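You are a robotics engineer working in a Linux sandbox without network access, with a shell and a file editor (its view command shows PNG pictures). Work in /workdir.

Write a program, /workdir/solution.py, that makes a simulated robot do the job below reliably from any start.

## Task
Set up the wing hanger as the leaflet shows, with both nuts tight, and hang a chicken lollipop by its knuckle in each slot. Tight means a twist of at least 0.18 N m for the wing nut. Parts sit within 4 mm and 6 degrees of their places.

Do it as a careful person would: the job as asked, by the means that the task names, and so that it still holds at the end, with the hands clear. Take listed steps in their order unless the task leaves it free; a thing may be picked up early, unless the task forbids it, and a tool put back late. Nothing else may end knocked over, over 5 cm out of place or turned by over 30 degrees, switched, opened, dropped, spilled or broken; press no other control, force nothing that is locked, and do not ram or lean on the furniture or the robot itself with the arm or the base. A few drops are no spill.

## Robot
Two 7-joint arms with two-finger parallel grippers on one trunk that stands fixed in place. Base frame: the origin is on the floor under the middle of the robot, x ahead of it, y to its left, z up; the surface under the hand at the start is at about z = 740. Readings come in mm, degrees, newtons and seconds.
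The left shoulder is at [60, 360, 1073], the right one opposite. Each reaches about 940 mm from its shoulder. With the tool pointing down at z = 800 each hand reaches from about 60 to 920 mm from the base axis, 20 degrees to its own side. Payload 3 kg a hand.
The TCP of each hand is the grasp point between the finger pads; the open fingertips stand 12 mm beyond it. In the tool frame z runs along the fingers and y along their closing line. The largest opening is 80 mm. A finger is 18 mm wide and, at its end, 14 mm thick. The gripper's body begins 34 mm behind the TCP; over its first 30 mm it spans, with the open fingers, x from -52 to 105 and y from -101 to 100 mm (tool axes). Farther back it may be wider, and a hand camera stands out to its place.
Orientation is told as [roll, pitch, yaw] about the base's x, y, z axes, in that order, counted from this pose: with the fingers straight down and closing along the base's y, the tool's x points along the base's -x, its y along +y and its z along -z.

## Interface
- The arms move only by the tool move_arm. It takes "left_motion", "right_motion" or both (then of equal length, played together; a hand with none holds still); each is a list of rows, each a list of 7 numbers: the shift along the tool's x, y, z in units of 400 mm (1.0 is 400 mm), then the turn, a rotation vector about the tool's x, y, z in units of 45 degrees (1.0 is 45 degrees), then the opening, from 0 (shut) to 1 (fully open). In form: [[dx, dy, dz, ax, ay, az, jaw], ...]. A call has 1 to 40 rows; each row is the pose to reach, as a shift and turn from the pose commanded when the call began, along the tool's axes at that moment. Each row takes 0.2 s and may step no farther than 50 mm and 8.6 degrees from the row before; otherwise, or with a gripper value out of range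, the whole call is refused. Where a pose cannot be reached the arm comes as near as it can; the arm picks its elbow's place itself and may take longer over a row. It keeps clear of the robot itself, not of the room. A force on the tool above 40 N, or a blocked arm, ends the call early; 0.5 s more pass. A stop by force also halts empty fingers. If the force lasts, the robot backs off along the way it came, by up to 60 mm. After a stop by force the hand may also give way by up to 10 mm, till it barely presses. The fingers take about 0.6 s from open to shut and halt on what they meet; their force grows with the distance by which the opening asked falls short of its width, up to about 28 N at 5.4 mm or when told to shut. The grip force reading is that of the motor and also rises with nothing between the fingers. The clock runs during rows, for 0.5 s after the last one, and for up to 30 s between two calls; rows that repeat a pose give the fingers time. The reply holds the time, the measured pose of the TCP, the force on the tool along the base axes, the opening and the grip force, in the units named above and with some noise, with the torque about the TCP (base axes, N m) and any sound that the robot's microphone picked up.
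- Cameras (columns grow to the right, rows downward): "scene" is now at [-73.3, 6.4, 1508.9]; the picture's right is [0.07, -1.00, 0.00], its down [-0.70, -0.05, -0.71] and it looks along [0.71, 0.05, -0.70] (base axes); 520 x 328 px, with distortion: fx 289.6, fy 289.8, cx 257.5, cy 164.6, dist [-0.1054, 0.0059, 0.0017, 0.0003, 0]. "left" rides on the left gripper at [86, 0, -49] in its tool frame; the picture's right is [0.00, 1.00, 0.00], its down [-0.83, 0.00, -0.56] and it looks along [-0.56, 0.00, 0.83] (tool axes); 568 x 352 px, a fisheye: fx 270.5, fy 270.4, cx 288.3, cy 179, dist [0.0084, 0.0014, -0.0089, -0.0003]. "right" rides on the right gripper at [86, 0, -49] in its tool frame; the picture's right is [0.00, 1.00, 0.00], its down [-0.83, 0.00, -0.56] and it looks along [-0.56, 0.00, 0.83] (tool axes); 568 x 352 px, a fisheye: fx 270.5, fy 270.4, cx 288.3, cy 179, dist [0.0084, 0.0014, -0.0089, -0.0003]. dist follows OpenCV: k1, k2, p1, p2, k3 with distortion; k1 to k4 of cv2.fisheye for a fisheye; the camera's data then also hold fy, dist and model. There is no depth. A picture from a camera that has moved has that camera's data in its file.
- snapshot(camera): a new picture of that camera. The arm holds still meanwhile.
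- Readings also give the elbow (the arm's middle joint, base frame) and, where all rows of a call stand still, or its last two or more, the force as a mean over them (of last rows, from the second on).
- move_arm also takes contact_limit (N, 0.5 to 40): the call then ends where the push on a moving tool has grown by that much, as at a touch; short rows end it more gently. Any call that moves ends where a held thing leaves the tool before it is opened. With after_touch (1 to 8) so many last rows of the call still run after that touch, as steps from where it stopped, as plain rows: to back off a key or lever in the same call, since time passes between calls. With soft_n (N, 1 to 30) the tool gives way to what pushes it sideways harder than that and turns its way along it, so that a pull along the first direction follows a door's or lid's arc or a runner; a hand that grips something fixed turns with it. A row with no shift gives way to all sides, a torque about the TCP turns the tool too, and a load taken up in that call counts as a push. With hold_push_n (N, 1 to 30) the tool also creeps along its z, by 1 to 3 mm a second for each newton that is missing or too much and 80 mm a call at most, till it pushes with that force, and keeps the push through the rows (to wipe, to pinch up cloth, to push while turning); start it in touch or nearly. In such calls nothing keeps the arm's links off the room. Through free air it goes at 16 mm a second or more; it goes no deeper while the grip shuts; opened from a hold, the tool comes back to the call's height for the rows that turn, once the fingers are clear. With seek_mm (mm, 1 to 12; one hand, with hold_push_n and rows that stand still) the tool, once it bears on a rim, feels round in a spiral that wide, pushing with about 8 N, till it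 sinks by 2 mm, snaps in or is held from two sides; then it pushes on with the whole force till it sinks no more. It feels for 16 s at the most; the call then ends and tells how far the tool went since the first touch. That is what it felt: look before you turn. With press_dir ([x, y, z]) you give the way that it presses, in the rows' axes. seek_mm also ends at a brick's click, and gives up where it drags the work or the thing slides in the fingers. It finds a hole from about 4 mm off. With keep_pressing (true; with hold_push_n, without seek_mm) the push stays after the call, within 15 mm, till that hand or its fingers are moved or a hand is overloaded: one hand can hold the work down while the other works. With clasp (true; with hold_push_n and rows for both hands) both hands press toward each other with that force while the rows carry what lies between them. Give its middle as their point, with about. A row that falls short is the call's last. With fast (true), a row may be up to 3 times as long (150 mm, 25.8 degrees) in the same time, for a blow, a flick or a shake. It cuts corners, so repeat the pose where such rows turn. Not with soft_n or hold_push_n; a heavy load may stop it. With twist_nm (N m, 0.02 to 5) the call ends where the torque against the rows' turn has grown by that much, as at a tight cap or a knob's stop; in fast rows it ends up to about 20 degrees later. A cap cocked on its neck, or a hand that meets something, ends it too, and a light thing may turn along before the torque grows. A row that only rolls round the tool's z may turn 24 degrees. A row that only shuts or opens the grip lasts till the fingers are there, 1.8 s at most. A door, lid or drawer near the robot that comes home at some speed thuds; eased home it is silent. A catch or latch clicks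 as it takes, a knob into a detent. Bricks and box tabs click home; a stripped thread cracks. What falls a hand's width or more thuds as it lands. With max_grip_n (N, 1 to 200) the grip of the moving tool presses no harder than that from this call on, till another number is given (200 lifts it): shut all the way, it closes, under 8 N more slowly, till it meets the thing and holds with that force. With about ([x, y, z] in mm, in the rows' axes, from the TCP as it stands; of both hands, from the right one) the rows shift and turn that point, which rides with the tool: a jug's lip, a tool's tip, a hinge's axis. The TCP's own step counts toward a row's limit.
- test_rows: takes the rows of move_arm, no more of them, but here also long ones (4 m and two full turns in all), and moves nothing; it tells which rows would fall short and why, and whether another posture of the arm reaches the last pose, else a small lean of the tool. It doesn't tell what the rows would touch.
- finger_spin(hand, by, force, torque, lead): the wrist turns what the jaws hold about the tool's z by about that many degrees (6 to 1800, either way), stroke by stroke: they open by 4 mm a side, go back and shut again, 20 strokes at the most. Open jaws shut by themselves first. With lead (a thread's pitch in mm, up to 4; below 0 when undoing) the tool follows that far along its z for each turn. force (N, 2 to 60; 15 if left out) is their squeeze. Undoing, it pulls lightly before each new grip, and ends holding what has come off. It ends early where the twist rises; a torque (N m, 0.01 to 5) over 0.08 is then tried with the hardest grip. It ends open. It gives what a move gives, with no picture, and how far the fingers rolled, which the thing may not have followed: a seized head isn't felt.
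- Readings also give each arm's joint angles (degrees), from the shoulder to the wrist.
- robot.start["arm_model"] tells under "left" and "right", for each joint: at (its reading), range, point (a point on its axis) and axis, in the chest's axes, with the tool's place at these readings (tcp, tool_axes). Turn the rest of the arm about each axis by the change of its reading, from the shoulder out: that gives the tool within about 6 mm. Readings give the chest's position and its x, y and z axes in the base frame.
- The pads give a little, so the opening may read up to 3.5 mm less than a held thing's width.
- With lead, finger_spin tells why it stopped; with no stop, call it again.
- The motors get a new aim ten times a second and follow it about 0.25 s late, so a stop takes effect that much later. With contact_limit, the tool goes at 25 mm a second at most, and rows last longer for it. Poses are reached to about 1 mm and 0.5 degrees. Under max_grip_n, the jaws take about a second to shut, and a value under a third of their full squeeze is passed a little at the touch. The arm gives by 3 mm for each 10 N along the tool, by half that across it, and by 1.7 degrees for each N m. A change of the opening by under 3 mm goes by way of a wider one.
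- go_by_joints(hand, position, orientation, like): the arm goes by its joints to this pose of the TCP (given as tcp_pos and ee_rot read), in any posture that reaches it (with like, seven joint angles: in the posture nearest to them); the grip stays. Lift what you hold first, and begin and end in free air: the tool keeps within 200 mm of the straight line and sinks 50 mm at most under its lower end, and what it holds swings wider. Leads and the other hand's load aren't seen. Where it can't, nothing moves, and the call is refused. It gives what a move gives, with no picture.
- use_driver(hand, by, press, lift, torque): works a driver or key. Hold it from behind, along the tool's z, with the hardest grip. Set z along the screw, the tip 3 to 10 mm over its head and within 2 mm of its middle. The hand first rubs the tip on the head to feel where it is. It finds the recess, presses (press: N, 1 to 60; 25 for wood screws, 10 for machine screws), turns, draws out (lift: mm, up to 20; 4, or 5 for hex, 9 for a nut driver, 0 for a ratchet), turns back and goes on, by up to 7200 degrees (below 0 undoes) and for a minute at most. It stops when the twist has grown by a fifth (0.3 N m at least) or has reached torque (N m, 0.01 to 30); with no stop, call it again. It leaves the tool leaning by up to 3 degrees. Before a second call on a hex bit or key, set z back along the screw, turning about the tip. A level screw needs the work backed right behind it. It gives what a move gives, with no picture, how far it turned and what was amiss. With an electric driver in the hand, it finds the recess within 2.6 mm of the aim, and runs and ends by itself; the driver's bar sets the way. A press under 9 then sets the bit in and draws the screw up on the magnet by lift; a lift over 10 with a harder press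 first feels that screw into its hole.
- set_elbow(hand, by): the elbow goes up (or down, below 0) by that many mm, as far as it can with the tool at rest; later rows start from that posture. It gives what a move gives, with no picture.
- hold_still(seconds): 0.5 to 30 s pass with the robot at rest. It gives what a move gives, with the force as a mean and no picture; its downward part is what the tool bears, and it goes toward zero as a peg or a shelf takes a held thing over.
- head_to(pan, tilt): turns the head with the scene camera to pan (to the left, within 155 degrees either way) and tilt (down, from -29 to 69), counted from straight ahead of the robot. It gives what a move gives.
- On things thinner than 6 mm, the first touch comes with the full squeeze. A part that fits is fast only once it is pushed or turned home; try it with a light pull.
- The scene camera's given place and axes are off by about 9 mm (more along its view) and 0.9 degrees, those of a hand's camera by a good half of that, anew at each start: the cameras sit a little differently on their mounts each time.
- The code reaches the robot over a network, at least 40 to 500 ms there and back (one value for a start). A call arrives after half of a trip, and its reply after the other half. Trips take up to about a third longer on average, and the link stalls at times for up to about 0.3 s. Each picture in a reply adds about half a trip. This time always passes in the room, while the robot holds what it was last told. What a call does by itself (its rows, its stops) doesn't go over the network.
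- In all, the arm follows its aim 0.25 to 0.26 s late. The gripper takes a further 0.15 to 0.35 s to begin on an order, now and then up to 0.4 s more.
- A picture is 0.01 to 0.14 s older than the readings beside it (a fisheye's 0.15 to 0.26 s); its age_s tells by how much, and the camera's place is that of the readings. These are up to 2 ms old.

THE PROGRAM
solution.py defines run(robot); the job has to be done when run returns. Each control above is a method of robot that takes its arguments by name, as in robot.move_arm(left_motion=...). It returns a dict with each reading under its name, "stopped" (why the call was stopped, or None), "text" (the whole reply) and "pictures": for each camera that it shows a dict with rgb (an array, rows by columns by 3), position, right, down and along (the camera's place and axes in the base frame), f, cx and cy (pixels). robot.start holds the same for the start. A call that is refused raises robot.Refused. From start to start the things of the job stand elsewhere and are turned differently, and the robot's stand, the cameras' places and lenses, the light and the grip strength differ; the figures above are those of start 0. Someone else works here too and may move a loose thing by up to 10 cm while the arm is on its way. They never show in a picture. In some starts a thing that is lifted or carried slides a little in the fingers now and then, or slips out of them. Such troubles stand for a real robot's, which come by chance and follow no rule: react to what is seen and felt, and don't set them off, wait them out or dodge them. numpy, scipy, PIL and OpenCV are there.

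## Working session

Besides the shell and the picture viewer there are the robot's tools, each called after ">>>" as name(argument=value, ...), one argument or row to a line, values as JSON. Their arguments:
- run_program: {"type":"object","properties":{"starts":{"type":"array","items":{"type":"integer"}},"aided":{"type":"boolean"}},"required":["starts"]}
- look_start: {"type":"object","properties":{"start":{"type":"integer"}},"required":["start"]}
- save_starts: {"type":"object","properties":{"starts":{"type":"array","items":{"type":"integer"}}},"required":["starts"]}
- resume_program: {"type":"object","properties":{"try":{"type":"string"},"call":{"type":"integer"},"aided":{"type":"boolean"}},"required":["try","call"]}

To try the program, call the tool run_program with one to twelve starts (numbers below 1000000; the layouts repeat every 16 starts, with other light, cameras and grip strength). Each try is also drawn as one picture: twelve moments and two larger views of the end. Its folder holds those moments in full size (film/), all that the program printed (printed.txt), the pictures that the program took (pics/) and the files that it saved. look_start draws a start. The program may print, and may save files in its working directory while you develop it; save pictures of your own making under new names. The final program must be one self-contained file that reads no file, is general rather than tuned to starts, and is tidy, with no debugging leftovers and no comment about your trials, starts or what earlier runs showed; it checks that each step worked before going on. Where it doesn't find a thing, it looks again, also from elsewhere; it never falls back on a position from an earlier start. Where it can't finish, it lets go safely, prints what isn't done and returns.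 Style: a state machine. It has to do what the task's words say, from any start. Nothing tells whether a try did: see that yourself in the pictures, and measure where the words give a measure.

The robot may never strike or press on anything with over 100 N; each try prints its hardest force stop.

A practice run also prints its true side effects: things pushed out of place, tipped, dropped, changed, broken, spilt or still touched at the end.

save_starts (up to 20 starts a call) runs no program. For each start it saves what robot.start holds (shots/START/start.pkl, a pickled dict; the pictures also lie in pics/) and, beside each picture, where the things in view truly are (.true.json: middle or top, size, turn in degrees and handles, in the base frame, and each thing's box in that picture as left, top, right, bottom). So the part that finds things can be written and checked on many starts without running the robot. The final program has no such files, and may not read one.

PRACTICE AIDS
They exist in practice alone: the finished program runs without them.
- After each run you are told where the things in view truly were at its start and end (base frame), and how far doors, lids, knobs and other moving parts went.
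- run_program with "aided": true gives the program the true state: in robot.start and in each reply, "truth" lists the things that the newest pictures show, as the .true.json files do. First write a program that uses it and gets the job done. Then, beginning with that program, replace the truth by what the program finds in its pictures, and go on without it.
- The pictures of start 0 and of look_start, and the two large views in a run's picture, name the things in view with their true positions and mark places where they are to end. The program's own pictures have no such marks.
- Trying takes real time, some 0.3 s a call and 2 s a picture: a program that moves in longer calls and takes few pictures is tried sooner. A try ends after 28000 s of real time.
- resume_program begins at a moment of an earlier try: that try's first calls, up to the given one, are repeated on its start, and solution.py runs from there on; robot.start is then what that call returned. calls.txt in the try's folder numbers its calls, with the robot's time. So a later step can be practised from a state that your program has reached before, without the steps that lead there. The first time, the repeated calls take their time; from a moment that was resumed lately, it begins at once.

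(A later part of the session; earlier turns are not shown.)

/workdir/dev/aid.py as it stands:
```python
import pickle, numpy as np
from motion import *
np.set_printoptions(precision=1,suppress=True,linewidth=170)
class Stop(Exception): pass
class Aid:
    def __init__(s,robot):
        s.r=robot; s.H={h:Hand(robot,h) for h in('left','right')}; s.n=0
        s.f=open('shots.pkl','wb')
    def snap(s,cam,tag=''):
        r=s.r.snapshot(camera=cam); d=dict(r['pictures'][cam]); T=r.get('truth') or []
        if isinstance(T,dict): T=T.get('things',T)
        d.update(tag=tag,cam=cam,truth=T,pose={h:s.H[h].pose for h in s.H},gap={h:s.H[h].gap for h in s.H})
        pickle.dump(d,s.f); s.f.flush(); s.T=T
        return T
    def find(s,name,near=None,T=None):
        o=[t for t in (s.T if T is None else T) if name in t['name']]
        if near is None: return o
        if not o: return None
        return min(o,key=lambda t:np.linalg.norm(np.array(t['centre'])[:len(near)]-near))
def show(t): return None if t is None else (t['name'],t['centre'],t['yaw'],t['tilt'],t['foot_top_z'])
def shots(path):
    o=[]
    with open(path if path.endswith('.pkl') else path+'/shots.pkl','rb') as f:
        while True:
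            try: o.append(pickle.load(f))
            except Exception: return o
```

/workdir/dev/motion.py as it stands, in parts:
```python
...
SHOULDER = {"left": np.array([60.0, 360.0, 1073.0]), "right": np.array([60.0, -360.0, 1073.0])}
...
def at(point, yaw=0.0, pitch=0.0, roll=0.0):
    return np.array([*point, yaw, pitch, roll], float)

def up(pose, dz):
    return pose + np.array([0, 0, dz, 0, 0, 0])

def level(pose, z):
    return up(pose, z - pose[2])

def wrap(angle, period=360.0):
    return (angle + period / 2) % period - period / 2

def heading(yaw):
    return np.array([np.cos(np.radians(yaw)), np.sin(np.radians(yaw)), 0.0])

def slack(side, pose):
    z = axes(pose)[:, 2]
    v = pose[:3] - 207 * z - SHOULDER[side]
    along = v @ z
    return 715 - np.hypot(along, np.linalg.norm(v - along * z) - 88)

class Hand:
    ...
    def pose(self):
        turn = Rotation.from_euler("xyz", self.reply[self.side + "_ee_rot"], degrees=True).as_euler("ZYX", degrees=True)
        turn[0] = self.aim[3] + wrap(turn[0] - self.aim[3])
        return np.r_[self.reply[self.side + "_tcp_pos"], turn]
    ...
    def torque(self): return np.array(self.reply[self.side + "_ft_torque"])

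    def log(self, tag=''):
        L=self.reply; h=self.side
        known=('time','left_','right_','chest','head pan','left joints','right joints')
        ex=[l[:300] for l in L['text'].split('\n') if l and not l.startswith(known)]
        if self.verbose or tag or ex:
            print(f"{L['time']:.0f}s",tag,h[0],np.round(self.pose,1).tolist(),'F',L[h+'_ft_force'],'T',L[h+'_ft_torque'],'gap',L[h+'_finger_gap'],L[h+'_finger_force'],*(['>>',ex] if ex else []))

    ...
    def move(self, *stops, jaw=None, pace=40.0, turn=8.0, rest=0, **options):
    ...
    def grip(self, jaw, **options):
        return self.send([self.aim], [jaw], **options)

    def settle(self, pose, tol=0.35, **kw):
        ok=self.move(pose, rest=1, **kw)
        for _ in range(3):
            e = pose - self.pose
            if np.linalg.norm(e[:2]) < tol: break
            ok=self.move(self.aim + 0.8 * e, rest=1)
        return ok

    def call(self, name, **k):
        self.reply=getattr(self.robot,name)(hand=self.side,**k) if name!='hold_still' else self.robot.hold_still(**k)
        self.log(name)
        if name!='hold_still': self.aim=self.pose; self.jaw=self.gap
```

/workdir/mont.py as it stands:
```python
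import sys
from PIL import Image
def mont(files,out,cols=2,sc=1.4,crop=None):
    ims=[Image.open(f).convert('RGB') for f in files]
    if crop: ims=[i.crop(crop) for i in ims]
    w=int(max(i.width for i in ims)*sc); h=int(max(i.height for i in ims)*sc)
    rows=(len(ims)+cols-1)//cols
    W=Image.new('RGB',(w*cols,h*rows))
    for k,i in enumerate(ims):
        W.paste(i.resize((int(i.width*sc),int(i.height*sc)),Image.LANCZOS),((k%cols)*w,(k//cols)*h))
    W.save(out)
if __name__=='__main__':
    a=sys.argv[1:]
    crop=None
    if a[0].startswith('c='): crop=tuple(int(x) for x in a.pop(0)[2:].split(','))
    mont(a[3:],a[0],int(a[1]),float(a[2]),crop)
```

```bash
cd /workdir; cat > dev/aided1.py <<'EOF'
from aid import *
SG={'left':1,'right':-1}
PARK={h:at((340,380*SG[h],1030)) for h in SG}
CAL=[(-40,30,210,0,0,0),(-40,-20,135,20,0,22),(-10,80,130,75,10,0),(-20,60,120,0,20,0),(-100,40,120,0,-22,0),(-40,120,135,-20,0,-22),(0,120,135,-85,-5,0)]
def pull(h,p,m=15):
    p=p.copy(); d=SHOULDER[h]-p[:3]; d[2]=0; d/=np.linalg.norm(d)
    while slack(h,p)<m: p[:3]+=5*d
    return p
class Job(Aid):
    def chk(s,h,ok,tag=''):
        if not ok: s.H[h].log('FAIL '+tag); s.snap(h,'fail'); s.snap('scene','fail'); raise Stop
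    def trans(s,h,p,z=None,rest=2,**k):
        H=s.H[h]; z=max(H.aim[2],p[2]) if z is None else z
        st=[]
        if z>H.aim[2]+1: st+=[level(H.aim,z)]*2
        st+=[level(p,z)]
        if z>p[2]+1: st+=[level(p,z),p]
        s.chk(h,H.move(*st,rest=rest,**k),'trans')
    def use(s,h):
        o='left' if h=='right' else 'right'
        if np.linalg.norm(s.H[o].aim[:3]-PARK[o][:3])>5: s.trans(o,PARK[o],rest=0)
        return s.H[h]
    def start(s):
        for h in SG: s.trans(h,PARK[h],rest=0)
        s.H['left'].reply=s.r.head_to(pan=0,tilt=48); s.H['left'].move(rest=2)
        s.snap('scene','survey'); s.pan=np.array(s.find('drip pan')[0]['centre'],float); s.T0=s.T
    def calib(s,h):
        H=s.use(h); g=SG[h]
        for v in CAL:
            p=pull(h,at((s.pan[0]+v[0],s.pan[1]+g*v[1],782+v[2]),g*v[3],v[4],g*v[5]))
            s.chk(h,H.move(p,rest=2,jaw=80)); s.snap(h,'cal')
        H.move(at((H.aim[0]-40,H.aim[1],960)))
    def look(s,h,name,c,pose,tag):
        s.trans(h,pose,z=max(pose[2],s.H[h].aim[2],900)); s.snap(h,tag); t=s.find(name,c[:2])
        if t is None or np.linalg.norm(np.array(t['centre'][:2])-c[:2])>2:
            print('MOVED?',name,c,show(t))
        return t
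    def sockets(s):
        s.snap('scene','pan'); t=s.find('drip pan')
        if t:
            t=t[0]; c=np.array(t['centre'],float)
            if np.linalg.norm(c-s.pan)>0.5 or t['yaw']!=-90: print('PAN',show(t))
            s.pan=c; s.pyaw=wrap(t['yaw']+90,180)
        return [s.pan+g*125*heading(s.pyaw+90) for g in(1,-1)]
    def inhand(s,h,name,tag):
        s.snap(h,tag); H=s.H[h]; t=s.find(name,H.pose[:3]-[0,0,20])
        if t is None: print(tag,'not seen'); return np.zeros(3)
        d=np.array(t['centre'])-H.pose[:3]; print(f"{H.reply['time']:.0f}s",tag,'off',d,'yaw',t['yaw'],'tilt',t['tilt'],'gap',H.gap,'F',H.force); return d
    def post(s,which):
        S=s.sockets()[which]; S[2]=842
        s.snap('scene'); ps=[t for t in s.find('hanger post',T=s.T0)]; ps.sort(key=lambda t:t['centre'][0])
        c=np.array(ps[1-which]['centre'],float); c[2]=838
        for pitch,h in [(p,h) for p in(0,-12,-20,-26) for h in('left','right')]:
            if min(slack(h,at(c,0,pitch)),slack(h,at(S,0,pitch)),slack(h,up(at(S,0,pitch),60)))>8: break
        print('post',which,h,pitch); H=s.use(h); g=at(c,0,pitch)
        t=s.look(h,'hanger post',c,pull(h,g+[-30,0,110,0,0,0]),'post far'); H.move(up(g,60),jaw=45,rest=2); s.snap(h,'post near')
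        t=s.find('hanger post',c[:2]); g[:2]=t['centre'][:2]
        s.chk(h,H.settle(g,pace=20)); H.grip(0); H.move(rest=1); H.log('gripped'); s.inhand(h,'hanger post','post gripped')
        s.chk(h,H.move(up(g,25),up(g,60),pace=15,rest=2),'lift'); s.inhand(h,'hanger post','post lifted')
        p=at(S,s.pyaw,pitch); s.chk(h,H.move(level(p,898),level(p,880),rest=2,pace=30),'carry')
        d=s.inhand(h,'hanger post','post over')
        if np.hypot(*d[:2])>1.2: p[:2]-=d[:2]
        H.settle(level(p,876)); s.snap(h,'post over2'); H.move(level(p,830),pace=5,contact_limit=6); H.log('seated')
        H.grip(35); H.move(up(H.aim,70),rest=2); s.snap(h,'post done'); print(show(s.find('hanger post',S[:2])))
    def rail(s):
        s.sockets(); h='left' if s.pan[1]>-10 else 'right'; H=s.use(h)
        t=s.find('slotted rail',T=s.T0)[0]; c=np.array(t['centre'],float); yaw=-90*SG[h]
        t=s.look(h,'slotted rail',c,at((c[0]-10,c[1],960)),'rail far')
        c=np.array(t['centre'],float); yaw=yaw+wrap(t['yaw']-yaw,180); g=at((*c[:2],769.5),yaw)
        H.move(level(g,900),jaw=45,rest=2); s.snap(h,'rail mid')
        H.move(level(g,830),jaw=45,rest=2); s.snap(h,'rail near'); t=s.find('slotted rail')[0]; print(show(t)); g[:2]=t['centre'][:2]; g[3]=yaw+wrap(t['yaw']-yaw,180)
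        s.chk(h,H.settle(g,pace=20)); H.grip(0); H.move(rest=1); H.log('gripped'); s.inhand(h,'slotted rail','rail gripped')
        s.chk(h,H.move(up(g,25),level(g,900),pace=15,rest=2),'lift'); s.inhand(h,'slotted rail','rail lifted')
        s.sockets(); P=[np.array(t['centre']) for t in s.find('hanger post')]; print('posts',P)
        p=at((*s.pan[:2],900),-90*SG[h]+s.pyaw); s.chk(h,H.move(p,pace=25,rest=2),'carry'); d=s.inhand(h,'slotted rail','rail over')
        if np.hypot(*d[:2])>1.2: p[:2]-=d[:2]
        H.settle(level(p,893)); s.snap(h,'rail over2'); H.move(level(p,865),pace=5,contact_limit=6); H.log('seated')
        H.grip(35); H.move(up(H.aim,70),rest=2); s.snap(h,'rail done'); print(show(s.find('slotted rail')[0]))
    def picknut(s,h,c):
        H=s.use(h)
        t=s.look(h,'wing nut',c,at((c[0]-10,c[1],880)),'nut far'); c=np.array(t['centre'],float); yaw=wrap(t['yaw'],180)
        g=at((*c[:2],c[2]+13.5),yaw); H.move(up(g,50),jaw=30,rest=2); s.snap(h,'nut near'); t=s.find('wing nut',c[:2])
        if np.linalg.norm(np.array(t['centre'])-c)>1: print('MOVED',show(t)); return s.picknut(h,np.array(t['centre'],float))
        s.chk(h,H.settle(g,pace=15)); H.grip(0); H.move(rest=1); H.log('gripped'); s.inhand(h,'wing nut','nut gripped')
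        s.chk(h,H.move(up(g,40),pace=20,rest=2),'lift'); s.inhand(h,'wing nut','nut lifted')
    def nut(s,which,c):
        S=s.sockets()[which]; h='left' if which==0 or slack('left',at((*S[:2],890)))>15 else 'right'
        if slack(h,at(c))<15:
            s.picknut('left',c); H=s.H['left']; c=np.array([s.pan[0]-150,s.pan[1]-20,760]); s.trans('left',at((*c[:2],780)),z=820)
            H.move(level(H.aim,768),pace=4,contact_limit=3); H.log('put'); H.grip(30); H.move(up(H.aim,80))
        s.picknut(h,c); H=s.H[h]
        p=at((*S[:2],915),0); s.trans(h,p,z=920); d=s.inhand(h,'wing nut','nut over')
        t=s.find('hanger post',S[:2]); print(show(t))
        if np.hypot(*d[:2])>1.3: p[:2]-=d[:2]
        H.settle(level(p,899)); s.snap(h,'nut over2'); H.move(level(p,880),pace=3,contact_limit=3); H.log('touch')
        if which==0:
            for i in range(3):
                H.call('finger_spin',by=1440,lead=1,torque=0.25); s.inhand(h,'wing nut','spun')
                if 'twist' in H.reply['text'] or 'tight' in H.reply['text']: break
        else:
            y0=90+SG[h]*-20
            for i in range(20):
                a=H.aim.copy(); b=a.copy(); b[3]=y0-180 if i else -90; b[2]-=0.5
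                if i==0: y0=90
                ok=H.move(b,turn=23,twist_nm=0.1); H.log('stroke %d'%i)
                if not ok: break
                if i<2: s.inhand(h,'wing nut','stroke')
                b2=b.copy(); b2[3]=y0
                H.grip(44); H.move(b2,turn=23,rest=1)
                if i<3 or i%4==0:
                    t=None; s.snap(h,'nut open'); t=s.find('wing nut',S[:2]); print(show(t))
                    if t: b2[2]=max(t['centre'][2]+13.5,883.5); H.move(b2)
                H.grip(0)
            for k in range(8):
                H.move(H.aim+[0,0,0,-2,0,0],rest=2); H.log('tighten')
                if abs(H.torque[2])>0.28: break
            H.grip(44)
        H.move(up(H.aim,50)); H.move(at((*S[:2],940)),rest=2,turn=20); s.snap(h,'nut done'); print(show(s.find('wing nut',S[:2]))); s.sockets()
    def hang(s):
        slots=[(1,69),(1,23),(1,-23),(1,-69),(-1,69),(-1,23),(-1,-23),(-1,-69)]
        for side,y in slots:
            s.sockets(); ex,ey=heading(s.pyaw),heading(s.pyaw+90)
            L=[t for t in s.find('chicken lollipop') if t['tilt']<20 and t['centre'][2]<810]
            def P(x,z,yaw,pitch): c=s.pan+side*x*ex+y*ey; return at((*c[:2],z),s.pyaw+yaw,pitch)
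            plan=None
            for pitch in(0,-12,-22):
                for h in('right','left'):
                    for t in sorted(L,key=lambda t:-t['centre'][1]):
                        c=np.array(t['centre'],float); g=at((*c[:2],c[2]+37),0,pitch)
                        if plan is None and min(slack(h,g),slack(h,P(68,877,0,pitch)),slack(h,P(26,870,0,pitch)))>8: plan=(h,pitch,c,g)
            print('slot',side,y,plan)
            if plan is None: continue
            h,pitch,c,g=plan; H=s.use(h)
            t=s.look(h,'chicken lollipop',c,pull(h,g+[-10,0,80,0,0,0]),'lol near'); c=np.array(t['centre'],float)
            g[:3]=c+[0,0,37]
            oth=[np.array(t['centre'][:2])-c[:2] for t in L]; oth=[o for o in oth if np.linalg.norm(o)>20]
            def room(yw): return min([np.linalg.norm(o-k*heading(yw+90)[:2]) for o in oth for k in(-40,-20,20,40)]+[40])-abs(yw)*.05
            g[3]=max(range(-75,76,15),key=room) if pitch==0 else 0
            H.move(up(g,40),jaw=36); s.chk(h,H.settle(g,pace=15,tol=.6)); H.grip(0); H.move(rest=1); H.log('gripped'); s.inhand(h,'chicken lollipop','lol gripped')
            s.chk(h,H.move(level(g,930),pace=20,rest=2),'lift'); s.inhand(h,'chicken lollipop','lol lifted')
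            q=P(72,930,0,pitch)
            if side>0: s.chk(h,H.move(level(H.aim,970),level(q,970),level(q,970),level(q,885),pace=30,rest=2),'carry')
            else:
                w=q-np.r_[ey*(y+170),0,0,0]
                s.chk(h,H.move(w,w,q,level(q,885),pace=30,rest=2),'carry')
            d=s.inhand(h,'chicken lollipop','lol before'); o=np.zeros(6)
            if np.hypot(*d[:2])>1.3: o[:2]=-d[:2]
            H.settle(P(56,877,0,pitch)+o); s.snap(h,'lol entry')
            H.move(P(27,877,0,pitch)+o,pace=5,contact_limit=3); H.log('slid'); s.snap(h,'lol in')
            H.move(level(H.aim,862),pace=3,contact_limit=2.5); H.log('lowered')
            H.grip(27); H.move(up(H.aim,25),pace=15); H.move(up(H.aim,50),rest=2); s.snap(h,'lol done'); print(show(s.find('chicken lollipop',H.aim[:2])))
def run(robot):
    j=Job(robot)
    try:
        j.start(); j.calib('right'); j.calib('left'); j.post(1); j.post(0); j.rail()
        N=[t for t in j.find('wing nut',T=j.T0) if t['tilt']<20]; N.sort(key=lambda t:t['centre'][1])
        for w,t in zip((1,0),N): j.nut(w,np.array(t['centre'],float))
        j.hang()
        for h in SG: j.trans(h,PARK[h])
        j.snap('scene','end')
    except Stop: pass
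EOF
cat > solution.py <<'EOF'
import sys; sys.path.insert(0,'/workdir/dev')
from aided1 import run
EOF
python -c "import solution"
```

```text
(no output)
```

>>> run_program(
  starts=[1,3,6,7],
  aided=true,
)

```text
start 1: the program crashed; ended at 10 s after 5 calls; force stops 0; side effects: none; picture: runs/011_start1/film.png
truly, at the start (base frame, mm): hanger post middle [535.0, 225.0, 808.0], turned -90.0 degrees; hanger post middle [605.0, 225.0, 808.0], turned -90.0 degrees; slotted rail middle [394.0, 15.0, 761.0], turned -97.0 degrees; chicken lollipop middle [465.0, -393.0, 782.0], turned -35.0 degrees; chicken lollipop middle [485.0, -317.0, 796.0], turned -55.0 degrees; chicken lollipop middle [554.0, -300.0, 796.0], turned -90.0 degrees; chicken lollipop middle [623.0, -319.0, 796.0], turned 67.0 degrees; chicken lollipop middle [438.0, -235.0, 796.0], turned -74.0 degrees; chicken lollipop middle [496.0, -210.0, 796.0], turned 170.0 degrees; chicken lollipop middle [548.0, -245.0, 796.0], turned -87.0 degrees; chicken lollipop middle [569.0, -171.0, 792.0], turned -2.0 degrees; wing nut middle [361.0, 237.0, 760.0], turned -61.0 degrees; wing nut middle [381.0, 292.0, 760.0], turned -83.0 degrees; drip pan middle [580.0, 10.0, 766.0], turned -90.0 degrees; steel dish middle [520.0, -265.0, 756.0], turned -90.0 degrees; yellow prep board middle [520.0, 10.0, 755.0], turned -90.0 degrees
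truly, at the end (base frame, mm): hanger post middle [535.0, 225.0, 808.0], turned -90.0 degrees; hanger post middle [605.0, 225.0, 808.0], turned -90.0 degrees; slotted rail middle [394.0, 15.0, 761.0], turned -97.0 degrees; chicken lollipop middle [465.0, -393.0, 782.0], turned -35.0 degrees; chicken lollipop middle [485.0, -317.0, 796.0], turned -55.0 degrees; chicken lollipop middle [554.0, -300.0, 796.0], turned -90.0 degrees; chicken lollipop middle [623.0, -319.0, 796.0], turned 67.0 degrees; chicken lollipop middle [438.0, -235.0, 796.0], turned -74.0 degrees; chicken lollipop middle [496.0, -210.0, 796.0], turned 170.0 degrees; chicken lollipop middle [548.0, -245.0, 796.0], turned -87.0 degrees; chicken lollipop middle [569.0, -171.0, 792.0], turned -2.0 degrees; wing nut middle [361.0, 237.0, 760.0], turned -61.0 degrees; wing nut middle [381.0, 292.0, 760.0], turned -83.0 degrees; steel dish middle [520.0, -265.0, 756.0], turned -90.0 degrees; yellow drumette middle [670.0, -499.0, 759.0], turned -2.0 degrees; brown drumette middle [670.0, -438.0, 758.0], turned -176.0 degrees
Traceback (most recent call last):
  File "/workdir/dev/aided1.py", line 155, in run
    j.start(); j.calib('right'); j.calib('left'); j.post(1); j.post(0); j.rail()
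    ~~~~~~~^^
  File "/workdir/dev/aided1.py", line 26, in start
    s.snap('scene','survey'); s.pan=np.array(s.find('drip pan')[0]['centre'],float); s.T0=s.T
                                             ~~~~~~~~~~~~~~~~~~^^^
IndexError: list index out of range

start 3: the program crashed; ended at 8 s after 5 calls; force stops 0; side effects: none; picture: runs/011_start3/film.png
truly, at the start (base frame, mm): hanger post middle [685.0, 225.0, 808.0], turned -90.0 degrees; hanger post middle [755.0, 225.0, 808.0], turned -90.0 degrees; slotted rail middle [580.0, 50.0, 761.0], turned -90.0 degrees; chicken lollipop middle [574.0, -362.0, 792.0], turned -45.0 degrees; chicken lollipop middle [637.0, -300.0, 796.0], turned -90.0 degrees; chicken lollipop middle [715.0, -358.0, 792.0], turned -138.0 degrees; chicken lollipop middle [787.0, -361.0, 792.0], turned -78.0 degrees; chicken lollipop middle [569.0, -230.0, 796.0], turned -90.0 degrees; chicken lollipop middle [599.0, -156.0, 792.0], turned 171.0 degrees; chicken lollipop middle [684.0, -220.0, 796.0], turned 149.0 degrees; chicken lollipop middle [760.0, -272.0, 796.0], turned 150.0 degrees; wing nut middle [536.0, 263.0, 760.0], turned 1.0 degrees; wing nut middle [494.0, 287.0, 750.0], turned -84.0 degrees; yellow prep board middle [670.0, 10.0, 755.0], turned -90.0 degrees; steel dish middle [670.0, -265.0, 756.0], turned -90.0 degrees; drip pan middle [730.0, 10.0, 766.0], turned -90.0 degrees
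truly, at the end (base frame, mm): hanger post middle [685.0, 225.0, 808.0], turned -90.0 degrees; hanger post middle [755.0, 225.0, 808.0], turned -90.0 degrees; slotted rail middle [580.0, 50.0, 761.0], turned -90.0 degrees; chicken lollipop middle [574.0, -362.0, 792.0], turned -45.0 degrees; chicken lollipop middle [637.0, -300.0, 796.0], turned -90.0 degrees; chicken lollipop middle [715.0, -358.0, 792.0], turned -138.0 degrees; chicken lollipop middle [787.0, -361.0, 792.0], turned -78.0 degrees; chicken lollipop middle [569.0, -230.0, 796.0], turned -90.0 degrees; chicken lollipop middle [599.0, -156.0, 792.0], turned 171.0 degrees; chicken lollipop middle [684.0, -220.0, 796.0], turned 149.0 degrees; chicken lollipop middle [760.0, -272.0, 796.0], turned 150.0 degrees; wing nut middle [536.0, 263.0, 760.0], turned 1.0 degrees; wing nut middle [494.0, 287.0, 750.0], turned -84.0 degrees; steel dish middle [670.0, -265.0, 756.0], turned -90.0 degrees
Traceback (most recent call last):
  File "/workdir/dev/aided1.py", line 155, in run
    j.start(); j.calib('right'); j.calib('left'); j.post(1); j.post(0); j.rail()
    ~~~~~~~^^
  File "/workdir/dev/aided1.py", line 26, in start
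    s.snap('scene','survey'); s.pan=np.array(s.find('drip pan')[0]['centre'],float); s.T0=s.T
                                             ~~~~~~~~~~~~~~~~~~^^^
IndexError: list index out of range

start 6: the program crashed; ended at 8 s after 5 calls; force stops 0; side effects: none; picture: runs/011_start6/film.png
truly, at the start (base frame, mm): hanger post middle [635.0, 175.0, 808.0], turned -90.0 degrees; hanger post middle [705.0, 175.0, 808.0], turned -90.0 degrees; slotted rail middle [530.0, 0.0, 761.0], turned -90.0 degrees; chicken lollipop middle [441.0, -334.0, 782.0], turned -8.0 degrees; chicken lollipop middle [580.0, -311.0, 796.0], turned 74.0 degrees; chicken lollipop middle [654.0, -350.0, 796.0], turned -90.0 degrees; chicken lollipop middle [721.0, -350.0, 796.0], turned -90.0 degrees; chicken lollipop middle [520.0, -280.0, 796.0], turned -90.0 degrees; chicken lollipop middle [573.0, -221.0, 792.0], turned 109.0 degrees; chicken lollipop middle [628.0, -212.0, 792.0], turned -80.0 degrees; chicken lollipop middle [721.0, -280.0, 796.0], turned -90.0 degrees; wing nut middle [471.0, 222.0, 760.0], turned -20.0 degrees; wing nut middle [469.0, 333.0, 760.0], turned -89.0 degrees; steel dish middle [620.0, -315.0, 756.0], turned -90.0 degrees; drip pan middle [680.0, -40.0, 766.0], turned -90.0 degrees; yellow prep board middle [620.0, -40.0, 755.0], turned -90.0 degrees
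truly, at the end (base frame, mm): hanger post middle [635.0, 175.0, 808.0], turned -90.0 degrees; hanger post middle [705.0, 175.0, 808.0], turned -90.0 degrees; slotted rail middle [530.0, 0.0, 761.0], turned -90.0 degrees; chicken lollipop middle [441.0, -334.0, 782.0], turned -8.0 degrees; chicken lollipop middle [580.0, -311.0, 796.0], turned 74.0 degrees; chicken lollipop middle [654.0, -350.0, 796.0], turned -90.0 degrees; chicken lollipop middle [721.0, -350.0, 796.0], turned -90.0 degrees; chicken lollipop middle [520.0, -280.0, 796.0], turned -90.0 degrees; chicken lollipop middle [573.0, -221.0, 792.0], turned 109.0 degrees; chicken lollipop middle [628.0, -212.0, 792.0], turned -80.0 degrees; chicken lollipop middle [721.0, -280.0, 796.0], turned -90.0 degrees; wing nut middle [471.0, 222.0, 760.0], turned -20.0 degrees; wing nut middle [469.0, 333.0, 760.0], turned -89.0 degrees; steel dish middle [620.0, -315.0, 756.0], turned -90.0 degrees
Traceback (most recent call last):
  File "/workdir/dev/aided1.py", line 155, in run
    j.start(); j.calib('right'); j.calib('left'); j.post(1); j.post(0); j.rail()
    ~~~~~~~^^
  File "/workdir/dev/aided1.py", line 26, in start
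    s.snap('scene','survey'); s.pan=np.array(s.find('drip pan')[0]['centre'],float); s.T0=s.T
                                             ~~~~~~~~~~~~~~~~~~^^^
IndexError: list index out of range

start 7: the program crashed; ended at 7 s after 5 calls; force stops 0; side effects: none; picture: runs/011_start7/film.png
truly, at the start (base frame, mm): hanger post middle [685.0, 225.0, 808.0], turned -90.0 degrees; hanger post middle [755.0, 225.0, 808.0], turned -90.0 degrees; slotted rail middle [580.0, 50.0, 761.0], turned -90.0 degrees; chicken lollipop middle [550.0, -304.0, 796.0], turned 95.0 degrees; chicken lollipop middle [637.0, -300.0, 796.0], turned -90.0 degrees; chicken lollipop middle [704.0, -300.0, 796.0], turned -90.0 degrees; chicken lollipop middle [760.0, -362.0, 792.0], turned -95.0 degrees; chicken lollipop middle [525.0, -171.0, 792.0], turned -44.0 degrees; chicken lollipop middle [637.0, -230.0, 796.0], turned -90.0 degrees; chicken lollipop middle [704.0, -230.0, 796.0], turned -90.0 degrees; chicken lollipop middle [758.0, -284.0, 796.0], turned -60.0 degrees; wing nut middle [615.0, 294.0, 760.0], turned -69.0 degrees; wing nut middle [545.0, 362.0, 760.0], turned 124.0 degrees; yellow prep board middle [670.0, 10.0, 755.0], turned -90.0 degrees; drip pan middle [730.0, 10.0, 766.0], turned -90.0 degrees; steel dish middle [670.0, -265.0, 756.0], turned -90.0 degrees
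truly, at the end (base frame, mm): hanger post middle [685.0, 225.0, 808.0], turned -90.0 degrees; hanger post middle [755.0, 225.0, 808.0], turned -90.0 degrees; slotted rail middle [580.0, 50.0, 761.0], turned -90.0 degrees; chicken lollipop middle [550.0, -304.0, 796.0], turned 95.0 degrees; chicken lollipop middle [637.0, -300.0, 796.0], turned -90.0 degrees; chicken lollipop middle [704.0, -300.0, 796.0], turned -90.0 degrees; chicken lollipop middle [760.0, -362.0, 792.0], turned -95.0 degrees; chicken lollipop middle [525.0, -171.0, 792.0], turned -44.0 degrees; chicken lollipop middle [637.0, -230.0, 796.0], turned -90.0 degrees; chicken lollipop middle [704.0, -230.0, 796.0], turned -90.0 degrees; chicken lollipop middle [758.0, -284.0, 796.0], turned -60.0 degrees; wing nut middle [615.0, 294.0, 760.0], turned -69.0 degrees; wing nut middle [545.0, 362.0, 760.0], turned 124.0 degrees; steel dish middle [670.0, -265.0, 756.0], turned -90.0 degrees
Traceback (most recent call last):
  File "/workdir/dev/aided1.py", line 155, in run
    j.start(); j.calib('right'); j.calib('left'); j.post(1); j.post(0); j.rail()
    ~~~~~~~^^
  File "/workdir/dev/aided1.py", line 26, in start
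    s.snap('scene','survey'); s.pan=np.array(s.find('drip pan')[0]['centre'],float); s.T0=s.T
                                             ~~~~~~~~~~~~~~~~~~^^^
IndexError: list index out of range
```

```bash
cd /workdir; ls runs/011_start3/pics; python mont.py v/a.png 2 1.5 runs/011_start{3,1}/pics/00[1-9]_scene.png; python - <<'EOF'
import sys; sys.path.insert(0,'/workdir/dev')
from aid import *
S=shots('runs/011_start3'); print([t['name'] for t in S[0]['truth']]); print(S[0]['truth'][0])
EOF
```

```text
000_left.json
000_left.png
000_right.json
000_right.png
000_scene.json
000_scene.png
006_scene.json
006_scene.png
['hanger post', 'hanger post', 'slotted rail', 'chicken lollipop', 'chicken lollipop', 'chicken lollipop', 'chicken lollipop', 'chicken lollipop', 'chicken lollipop', 'chicken lollipop', 'chicken lollipop', 'wing nut', 'wing nut', 'steel dish']
{'name': 'hanger post', 'centre': [685.0, 225.0, 808.0], 'size': [14.0, 14.0, 117.0], 'yaw': -90.0, 'tilt': 0, 'foot_top_z': [750.0, 867.0]}
```

View /workdir/v/a.png

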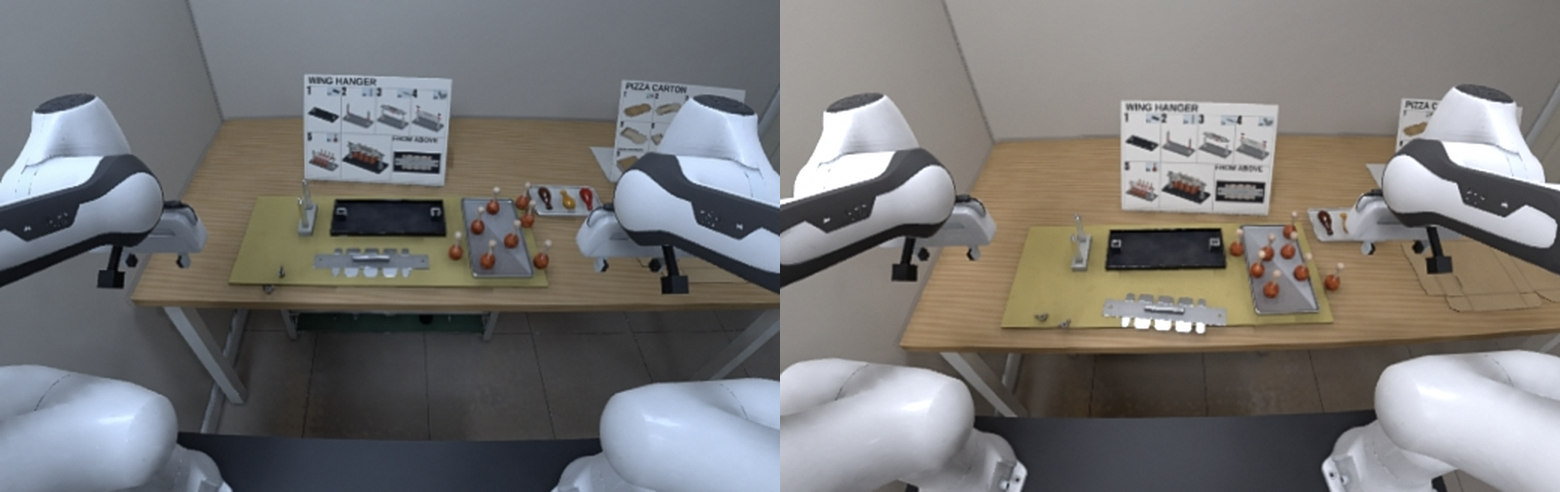

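```bash
cd /workdir; python - <<'EOF'
s=open('dev/aided1.py').read()
s=s.replace("s.pan=np.array(s.find('drip pan')[0]['centre'],float); s.T0=s.T","s.T0=s.T; s.pan=np.mean([t['centre'] for t in s.find('hanger post')],0)+[10,-215,-42]; s.pyaw=0")
s=s.replace("""            s.pan=c; s.pyaw=wrap(t['yaw']+90,180)
""","""            s.pan=c; s.pyaw=wrap(t['yaw']+90,180)
        P=[np.array(t['centre']) for t in s.find('hanger post') if abs(t['centre'][2]-812)<2 and abs(t['centre'][1]-s.pan[1])<150]
        if len(P)==2:
            P.sort(key=lambda p:p[1]); d=P[1]-P[0]; c=(P[0]+P[1])/2; yw=np.degrees(np.arctan2(-d[0],d[1]))
            if np.linalg.norm(c[:2]-s.pan[:2])>.4 or abs(yw-s.pyaw)>.1: print('PAN by posts',c,yw)
            s.pan[:2]=c[:2]; s.pyaw=yw
""")
open('dev/aided1.py','w').write(s)
EOF
```

```text
(no output)
```

>>> run_program(
  starts=[1,3,6],
  aided=true,
)

```text
start 1: the program crashed; ended at 309 s after 222 calls; force stops 0; side effects: none; picture: runs/012_start1/film.png
truly, at the start (base frame, mm): hanger post middle [535.0, 225.0, 808.0], turned -90.0 degrees; hanger post middle [605.0, 225.0, 808.0], turned -90.0 degrees; slotted rail middle [394.0, 15.0, 761.0], turned -97.0 degrees; chicken lollipop middle [465.0, -393.0, 782.0], turned -35.0 degrees; chicken lollipop middle [485.0, -317.0, 796.0], turned -55.0 degrees; chicken lollipop middle [554.0, -300.0, 796.0], turned -90.0 degrees; chicken lollipop middle [623.0, -319.0, 796.0], turned 67.0 degrees; chicken lollipop middle [438.0, -235.0, 796.0], turned -74.0 degrees; chicken lollipop middle [496.0, -210.0, 796.0], turned 170.0 degrees; chicken lollipop middle [548.0, -245.0, 796.0], turned -87.0 degrees; chicken lollipop middle [569.0, -171.0, 792.0], turned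 -2.0 degrees; wing nut middle [361.0, 237.0, 760.0], turned -61.0 degrees; wing nut middle [381.0, 292.0, 760.0], turned -83.0 degrees; drip pan middle [580.0, 10.0, 766.0], turned -90.0 degrees; steel dish middle [520.0, -265.0, 756.0], turned -90.0 degrees; yellow prep board middle [520.0, 10.0, 755.0], turned -90.0 degrees
truly, at the end (base frame, mm): hanger post middle [580.0, -115.0, 812.0], turned -94.0 degrees; hanger post middle [580.0, 135.0, 812.0], turned -90.0 degrees; slotted rail middle [580.0, 10.0, 865.0], turned -90.0 degrees; chicken lollipop middle [465.0, -393.0, 782.0], turned -35.0 degrees; chicken lollipop middle [485.0, -317.0, 796.0], turned -55.0 degrees; chicken lollipop middle [554.0, -300.0, 796.0], turned -90.0 degrees; chicken lollipop middle [623.0, -319.0, 796.0], turned 67.0 degrees; chicken lollipop middle [438.0, -235.0, 796.0], turned -74.0 degrees; chicken lollipop middle [496.0, -210.0, 796.0], turned 170.0 degrees; chicken lollipop middle [548.0, -245.0, 796.0], turned -87.0 degrees; chicken lollipop middle [569.0, -171.0, 792.0], turned -2.0 degrees; wing nut middle [580.0, -115.0, 868.0], turned -11.0 degrees; wing nut middle [381.0, 292.0, 760.0], turned -83.0 degrees; drip pan middle [580.0, 10.0, 766.0], turned -90.0 degrees; yellow prep board middle [520.0, 10.0, 755.0], turned -90.0 degrees; steel dish middle [520.0, -265.0, 756.0], turned -90.0 degrees
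pose is now the measured one']
296s stroke 12 l [580.6, -114.5, 881.5, 4.3, 0.2, 0.2] F [-0.7, -0.8, 0.1] T [-0.02, 0.03, 0.01] gap 4.1 43.2 >> ['stopped in row 5 (left hand): the torque grew by the amount asked; the commanded pose is now the measured one']
297s tighten l [580.4, -114.6, 881.5, 2.5, 0.1, 0.3] F [-0.7, 0.1, -0.9] T [0.01, -0.02, 0.09] gap 4.1 42.8
298s tighten l [580.4, -114.8, 881.5, 0.7, 0.2, 0.4] F [0.4, 3.6, 0.4] T [0.02, 0.0, 0.08] gap 4.1 42.8
299s tighten l [580.4, -114.7, 881.5, -1.3, 0.1, 0.4] F [-0.5, 0.9, -0.5] T [0.0, -0.01, 0.11] gap 4.1 43.7
301s tighten l [580.4, -114.6, 881.5, -3.5, 0.1, 0.4] F [-0.3, -0.1, -1.2] T [0.01, -0.01, 0.13] gap 4.1 42.8
302s tighten l [580.3, -114.6, 881.5, -5.4, 0.1, 0.4] F [-0.3, 0.3, -0.3] T [0.0, 0.0, 0.09] gap 4.1 42.9
303s tighten l [580.8, -114.6, 881.5, -7.5, 0.2, 0.4] F [-1.6, 0.2, -0.5] T [0.02, 0.05, 0.09] gap 4.1 43.4
305s tighten l [580.8, -114.7, 881.5, -9.4, 0.2, 0.4] F [-0.8, 0.6, -0.7] T [0.0, -0.01, 0.07] gap 4.1 42.6
306s tighten l [580.6, -114.7, 881.5, -11.4, 0.1, 0.4] F [-0.7, -0.4, 0.5] T [0.02, -0.04, 0.12] gap 4.1 43.1
Traceback (most recent call last):
  File "/workdir/dev/aided1.py", line 162, in run
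    for w,t in zip((1,0),N): j.nut(w,np.array(t['centre'],float))
                             ~~~~~^^^^^^^^^^^^^^^^^^^^^^^^^^^^^^^
  File "/workdir/dev/aided1.py", line 123, in nut
    H.move(up(H.aim,50)); H.move(at((*S[:2],940)),rest=2,turn=20); s.snap(h,'nut done'); print(show(s.find('wing nut',S[:2]))); s.sockets()
                          ~~~~~~^^^^^^^^^^^^^^^^^^^^^^^^^^^^^^^^^
  File "/workdir/dev/motion.py", line 86, in move
    return self.send(poses, [self.jaw if jaw is None else jaw] * len(poses), **options)
           ~~~~~~~~~^^^^^^^^^^^^^^^^^^^^^^^^^^^^^^^^^^^^^^^^^^^^^^^^^^^^^^^^^^^^^^^^^^^
  File "/workdir/dev/motion.py", line 67, in send
    self.reply = self.robot.move_arm(**{self.side + "_motion": rows}, **options)
                 ~~~~~~~~~~~~~~~~~~~^^^^^^^^^^^^^^^^^^^^^^^^^^^^^^^^^^^^^^^^^^^^
Refused: row 1 steps farther than a row can; nothing moved

start 3: the program crashed; ended at 312 s after 249 calls; force stops 0; side effects: none; picture: runs/012_start3/film.png
truly, at the start (base frame, mm): hanger post middle [685.0, 225.0, 808.0], turned -90.0 degrees; hanger post middle [755.0, 225.0, 808.0], turned -90.0 degrees; slotted rail middle [580.0, 50.0, 761.0], turned -90.0 degrees; chicken lollipop middle [574.0, -362.0, 792.0], turned -45.0 degrees; chicken lollipop middle [637.0, -300.0, 796.0], turned -90.0 degrees; chicken lollipop middle [715.0, -358.0, 792.0], turned -138.0 degrees; chicken lollipop middle [787.0, -361.0, 792.0], turned -78.0 degrees; chicken lollipop middle [569.0, -230.0, 796.0], turned -90.0 degrees; chicken lollipop middle [599.0, -156.0, 792.0], turned 171.0 degrees; chicken lollipop middle [684.0, -220.0, 796.0], turned 149.0 degrees; chicken lollipop middle [760.0, -272.0, 796.0], turned 150.0 degrees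; wing nut middle [536.0, 263.0, 760.0], turned 1.0 degrees; wing nut middle [494.0, 287.0, 750.0], turned -84.0 degrees; yellow prep board middle [670.0, 10.0, 755.0], turned -90.0 degrees; steel dish middle [670.0, -265.0, 756.0], turned -90.0 degrees; drip pan middle [730.0, 10.0, 766.0], turned -90.0 degrees
truly, at the end (base frame, mm): hanger post middle [730.0, -115.0, 812.0], turned -94.0 degrees; hanger post middle [730.0, 135.0, 812.0], turned -90.0 degrees; slotted rail middle [730.0, 11.0, 865.0], turned -90.0 degrees; chicken lollipop middle [574.0, -362.0, 792.0], turned -45.0 degrees; chicken lollipop middle [637.0, -300.0, 796.0], turned -90.0 degrees; chicken lollipop middle [715.0, -358.0, 792.0], turned -137.0 degrees; chicken lollipop middle [787.0, -360.0, 792.0], turned -78.0 degrees; chicken lollipop middle [569.0, -230.0, 796.0], turned -90.0 degrees; chicken lollipop middle [599.0, -156.0, 792.0], turned 171.0 degrees; chicken lollipop middle [684.0, -220.0, 796.0], turned 149.0 degrees; chicken lollipop middle [760.0, -272.0, 796.0], turned 150.0 degrees; wing nut middle [571.0, 322.0, 760.0], turned -1.0 degrees; wing nut middle [730.0, -115.0, 868.0], turned -11.0 degrees; drip pan middle [730.0, 10.0, 766.0], turned -90.0 degrees; yellow prep board middle [670.0, 10.0, 755.0], turned -90.0 degrees; steel dish middle [670.0, -265.0, 756.0], turned -90.0 degrees
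w the measured one']
300s stroke 12 r [730.3, -114.5, 881.8, 2.3, -0.2, 0.3] F [0.1, -0.9, 0.2] T [-0.01, 0.01, 0.01] gap 4.2 23.4 >> ['stopped in row 5 (right hand): the torque grew by the amount asked; the commanded pose is now the measured one']
301s tighten r [730.2, -114.5, 881.8, 0.5, -0.2, 0.3] F [-0.4, 0.3, 0.0] T [-0.01, -0.01, 0.03] gap 4.1 22.9
302s tighten r [730.2, -114.5, 881.8, -1.5, -0.2, 0.3] F [-0.3, 0.3, 0.0] T [0.0, 0.01, 0.02] gap 4.2 23.0
303s tighten r [730.2, -114.5, 881.8, -3.5, -0.2, 0.4] F [-1.0, -0.2, 0.6] T [-0.02, 0.02, 0.06] gap 4.2 23.4
304s tighten r [730.1, -114.5, 881.8, -5.4, -0.2, 0.4] F [-0.3, 0.3, 0.9] T [0.01, -0.05, 0.07] gap 4.2 22.5
306s tighten r [730.1, -114.5, 881.8, -7.3, -0.2, 0.4] F [-0.6, -0.4, 0.0] T [-0.01, 0.01, 0.06] gap 4.2 23.2
307s tighten r [730.1, -114.6, 881.8, -9.4, -0.2, 0.4] F [0.3, -0.1, -0.3] T [0.0, -0.01, 0.11] gap 4.2 23.2
308s tighten r [730.1, -114.6, 881.8, -11.4, -0.2, 0.4] F [-0.1, 0.1, 1.2] T [-0.03, 0.01, 0.1] gap 4.2 22.6
309s tighten r [730.1, -114.6, 881.8, -13.4, -0.2, 0.4] F [-0.7, 0.1, 0.9] T [0.02, 0.0, 0.09] gap 4.2 22.8
Traceback (most recent call last):
  File "/workdir/dev/aided1.py", line 162, in run
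    for w,t in zip((1,0),N): j.nut(w,np.array(t['centre'],float))
                             ~~~~~^^^^^^^^^^^^^^^^^^^^^^^^^^^^^^^
  File "/workdir/dev/aided1.py", line 123, in nut
    H.move(up(H.aim,50)); H.move(at((*S[:2],940)),rest=2,turn=20); s.snap(h,'nut done'); print(show(s.find('wing nut',S[:2]))); s.sockets()
                          ~~~~~~^^^^^^^^^^^^^^^^^^^^^^^^^^^^^^^^^
  File "/workdir/dev/motion.py", line 86, in move
    return self.send(poses, [self.jaw if jaw is None else jaw] * len(poses), **options)
           ~~~~~~~~~^^^^^^^^^^^^^^^^^^^^^^^^^^^^^^^^^^^^^^^^^^^^^^^^^^^^^^^^^^^^^^^^^^^
  File "/workdir/dev/motion.py", line 67, in send
    self.reply = self.robot.move_arm(**{self.side + "_motion": rows}, **options)
                 ~~~~~~~~~~~~~~~~~~~^^^^^^^^^^^^^^^^^^^^^^^^^^^^^^^^^^^^^^^^^^^^
Refused: row 1 steps farther than a row can; nothing moved

start 6: the program crashed; ended at 317 s after 240 calls; force stops 0; side effects: none; picture: runs/012_start6/film.png
truly, at the start (base frame, mm): hanger post middle [635.0, 175.0, 808.0], turned -90.0 degrees; hanger post middle [705.0, 175.0, 808.0], turned -90.0 degrees; slotted rail middle [530.0, 0.0, 761.0], turned -90.0 degrees; chicken lollipop middle [441.0, -334.0, 782.0], turned -8.0 degrees; chicken lollipop middle [580.0, -311.0, 796.0], turned 74.0 degrees; chicken lollipop middle [654.0, -350.0, 796.0], turned -90.0 degrees; chicken lollipop middle [721.0, -350.0, 796.0], turned -90.0 degrees; chicken lollipop middle [520.0, -280.0, 796.0], turned -90.0 degrees; chicken lollipop middle [573.0, -221.0, 792.0], turned 109.0 degrees; chicken lollipop middle [628.0, -212.0, 792.0], turned -80.0 degrees; chicken lollipop middle [721.0, -280.0, 796.0], turned -90.0 degrees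; wing nut middle [471.0, 222.0, 760.0], turned -20.0 degrees; wing nut middle [469.0, 333.0, 760.0], turned -89.0 degrees; steel dish middle [620.0, -315.0, 756.0], turned -90.0 degrees; drip pan middle [680.0, -40.0, 766.0], turned -90.0 degrees; yellow prep board middle [620.0, -40.0, 755.0], turned -90.0 degrees
truly, at the end (base frame, mm): hanger post middle [680.0, -165.0, 812.0], turned -93.0 degrees; hanger post middle [679.0, 85.0, 812.0], turned -90.0 degrees; slotted rail middle [679.0, -40.0, 865.0], turned -90.0 degrees; chicken lollipop middle [441.0, -334.0, 782.0], turned -8.0 degrees; chicken lollipop middle [580.0, -311.0, 796.0], turned 74.0 degrees; chicken lollipop middle [654.0, -350.0, 796.0], turned -90.0 degrees; chicken lollipop middle [721.0, -350.0, 796.0], turned -90.0 degrees; chicken lollipop middle [520.0, -280.0, 796.0], turned -90.0 degrees; chicken lollipop middle [573.0, -221.0, 792.0], turned 109.0 degrees; chicken lollipop middle [628.0, -212.0, 792.0], turned -80.0 degrees; chicken lollipop middle [721.0, -280.0, 796.0], turned -90.0 degrees; wing nut middle [680.0, -165.0, 868.0], turned -119.0 degrees; wing nut middle [469.0, 333.0, 760.0], turned -89.0 degrees; drip pan middle [679.0, -40.0, 766.0], turned -90.0 degrees; yellow prep board middle [620.0, -40.0, 755.0], turned -90.0 degrees; steel dish middle [620.0, -315.0, 756.0], turned -90.0 degrees
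-89.0, 0, [858.0, 878.0])
307s  r [679.7, -164.3, 884.0, 71.6, -0.1, 0.0] F [0.8, -0.5, 0.2] T [-0.02, 0.0, -0.09] gap 3.4 39.0 >> ['stopped in row 3 (right hand): the torque grew by the amount asked; the commanded pose is now the measured one']
307s stroke 13 r [679.7, -164.3, 884.0, 71.6, -0.1, 0.0] F [0.8, -0.5, 0.2] T [-0.02, 0.0, -0.09] gap 3.4 39.0 >> ['stopped in row 3 (right hand): the torque grew by the amount asked; the commanded pose is now the measured one']
308s tighten r [679.5, -164.2, 884.0, 69.8, -0.1, 0.1] F [-0.2, 0.3, -0.3] T [-0.01, 0.0, 0.16] gap 3.4 38.9
309s tighten r [679.6, -164.3, 884.0, 67.9, -0.1, 0.1] F [0.9, -0.4, 0.1] T [0.01, 0.0, 0.24] gap 3.4 38.3
310s tighten r [679.6, -164.3, 884.0, 65.7, -0.1, 0.2] F [0.1, 0.5, -0.5] T [0.0, 0.0, 0.16] gap 3.4 39.1
312s tighten r [679.7, -164.4, 884.0, 64.0, -0.1, 0.2] F [0.3, 0.0, -0.4] T [0.01, 0.0, 0.22] gap 3.4 38.5
313s tighten r [679.7, -164.4, 884.0, 62.1, -0.1, 0.2] F [0.0, 0.0, 0.0] T [0.03, 0.03, 0.24] gap 3.4 38.8
314s tighten r [679.7, -164.4, 884.0, 59.9, -0.1, 0.0] F [0.1, -0.1, 1.0] T [-0.03, 0.06, 0.29] gap 3.4 38.7
Traceback (most recent call last):
  File "/workdir/dev/aided1.py", line 162, in run
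    for w,t in zip((1,0),N): j.nut(w,np.array(t['centre'],float))
                             ~~~~~^^^^^^^^^^^^^^^^^^^^^^^^^^^^^^^
  File "/workdir/dev/aided1.py", line 123, in nut
    H.move(up(H.aim,50)); H.move(at((*S[:2],940)),rest=2,turn=20); s.snap(h,'nut done'); print(show(s.find('wing nut',S[:2]))); s.sockets()
                          ~~~~~~^^^^^^^^^^^^^^^^^^^^^^^^^^^^^^^^^
  File "/workdir/dev/motion.py", line 86, in move
    return self.send(poses, [self.jaw if jaw is None else jaw] * len(poses), **options)
           ~~~~~~~~~^^^^^^^^^^^^^^^^^^^^^^^^^^^^^^^^^^^^^^^^^^^^^^^^^^^^^^^^^^^^^^^^^^^
  File "/workdir/dev/motion.py", line 67, in send
    self.reply = self.robot.move_arm(**{self.side + "_motion": rows}, **options)
                 ~~~~~~~~~~~~~~~~~~~^^^^^^^^^^^^^^^^^^^^^^^^^^^^^^^^^^^^^^^^^^^^
Refused: row 1 steps farther than a row can; nothing moved
```

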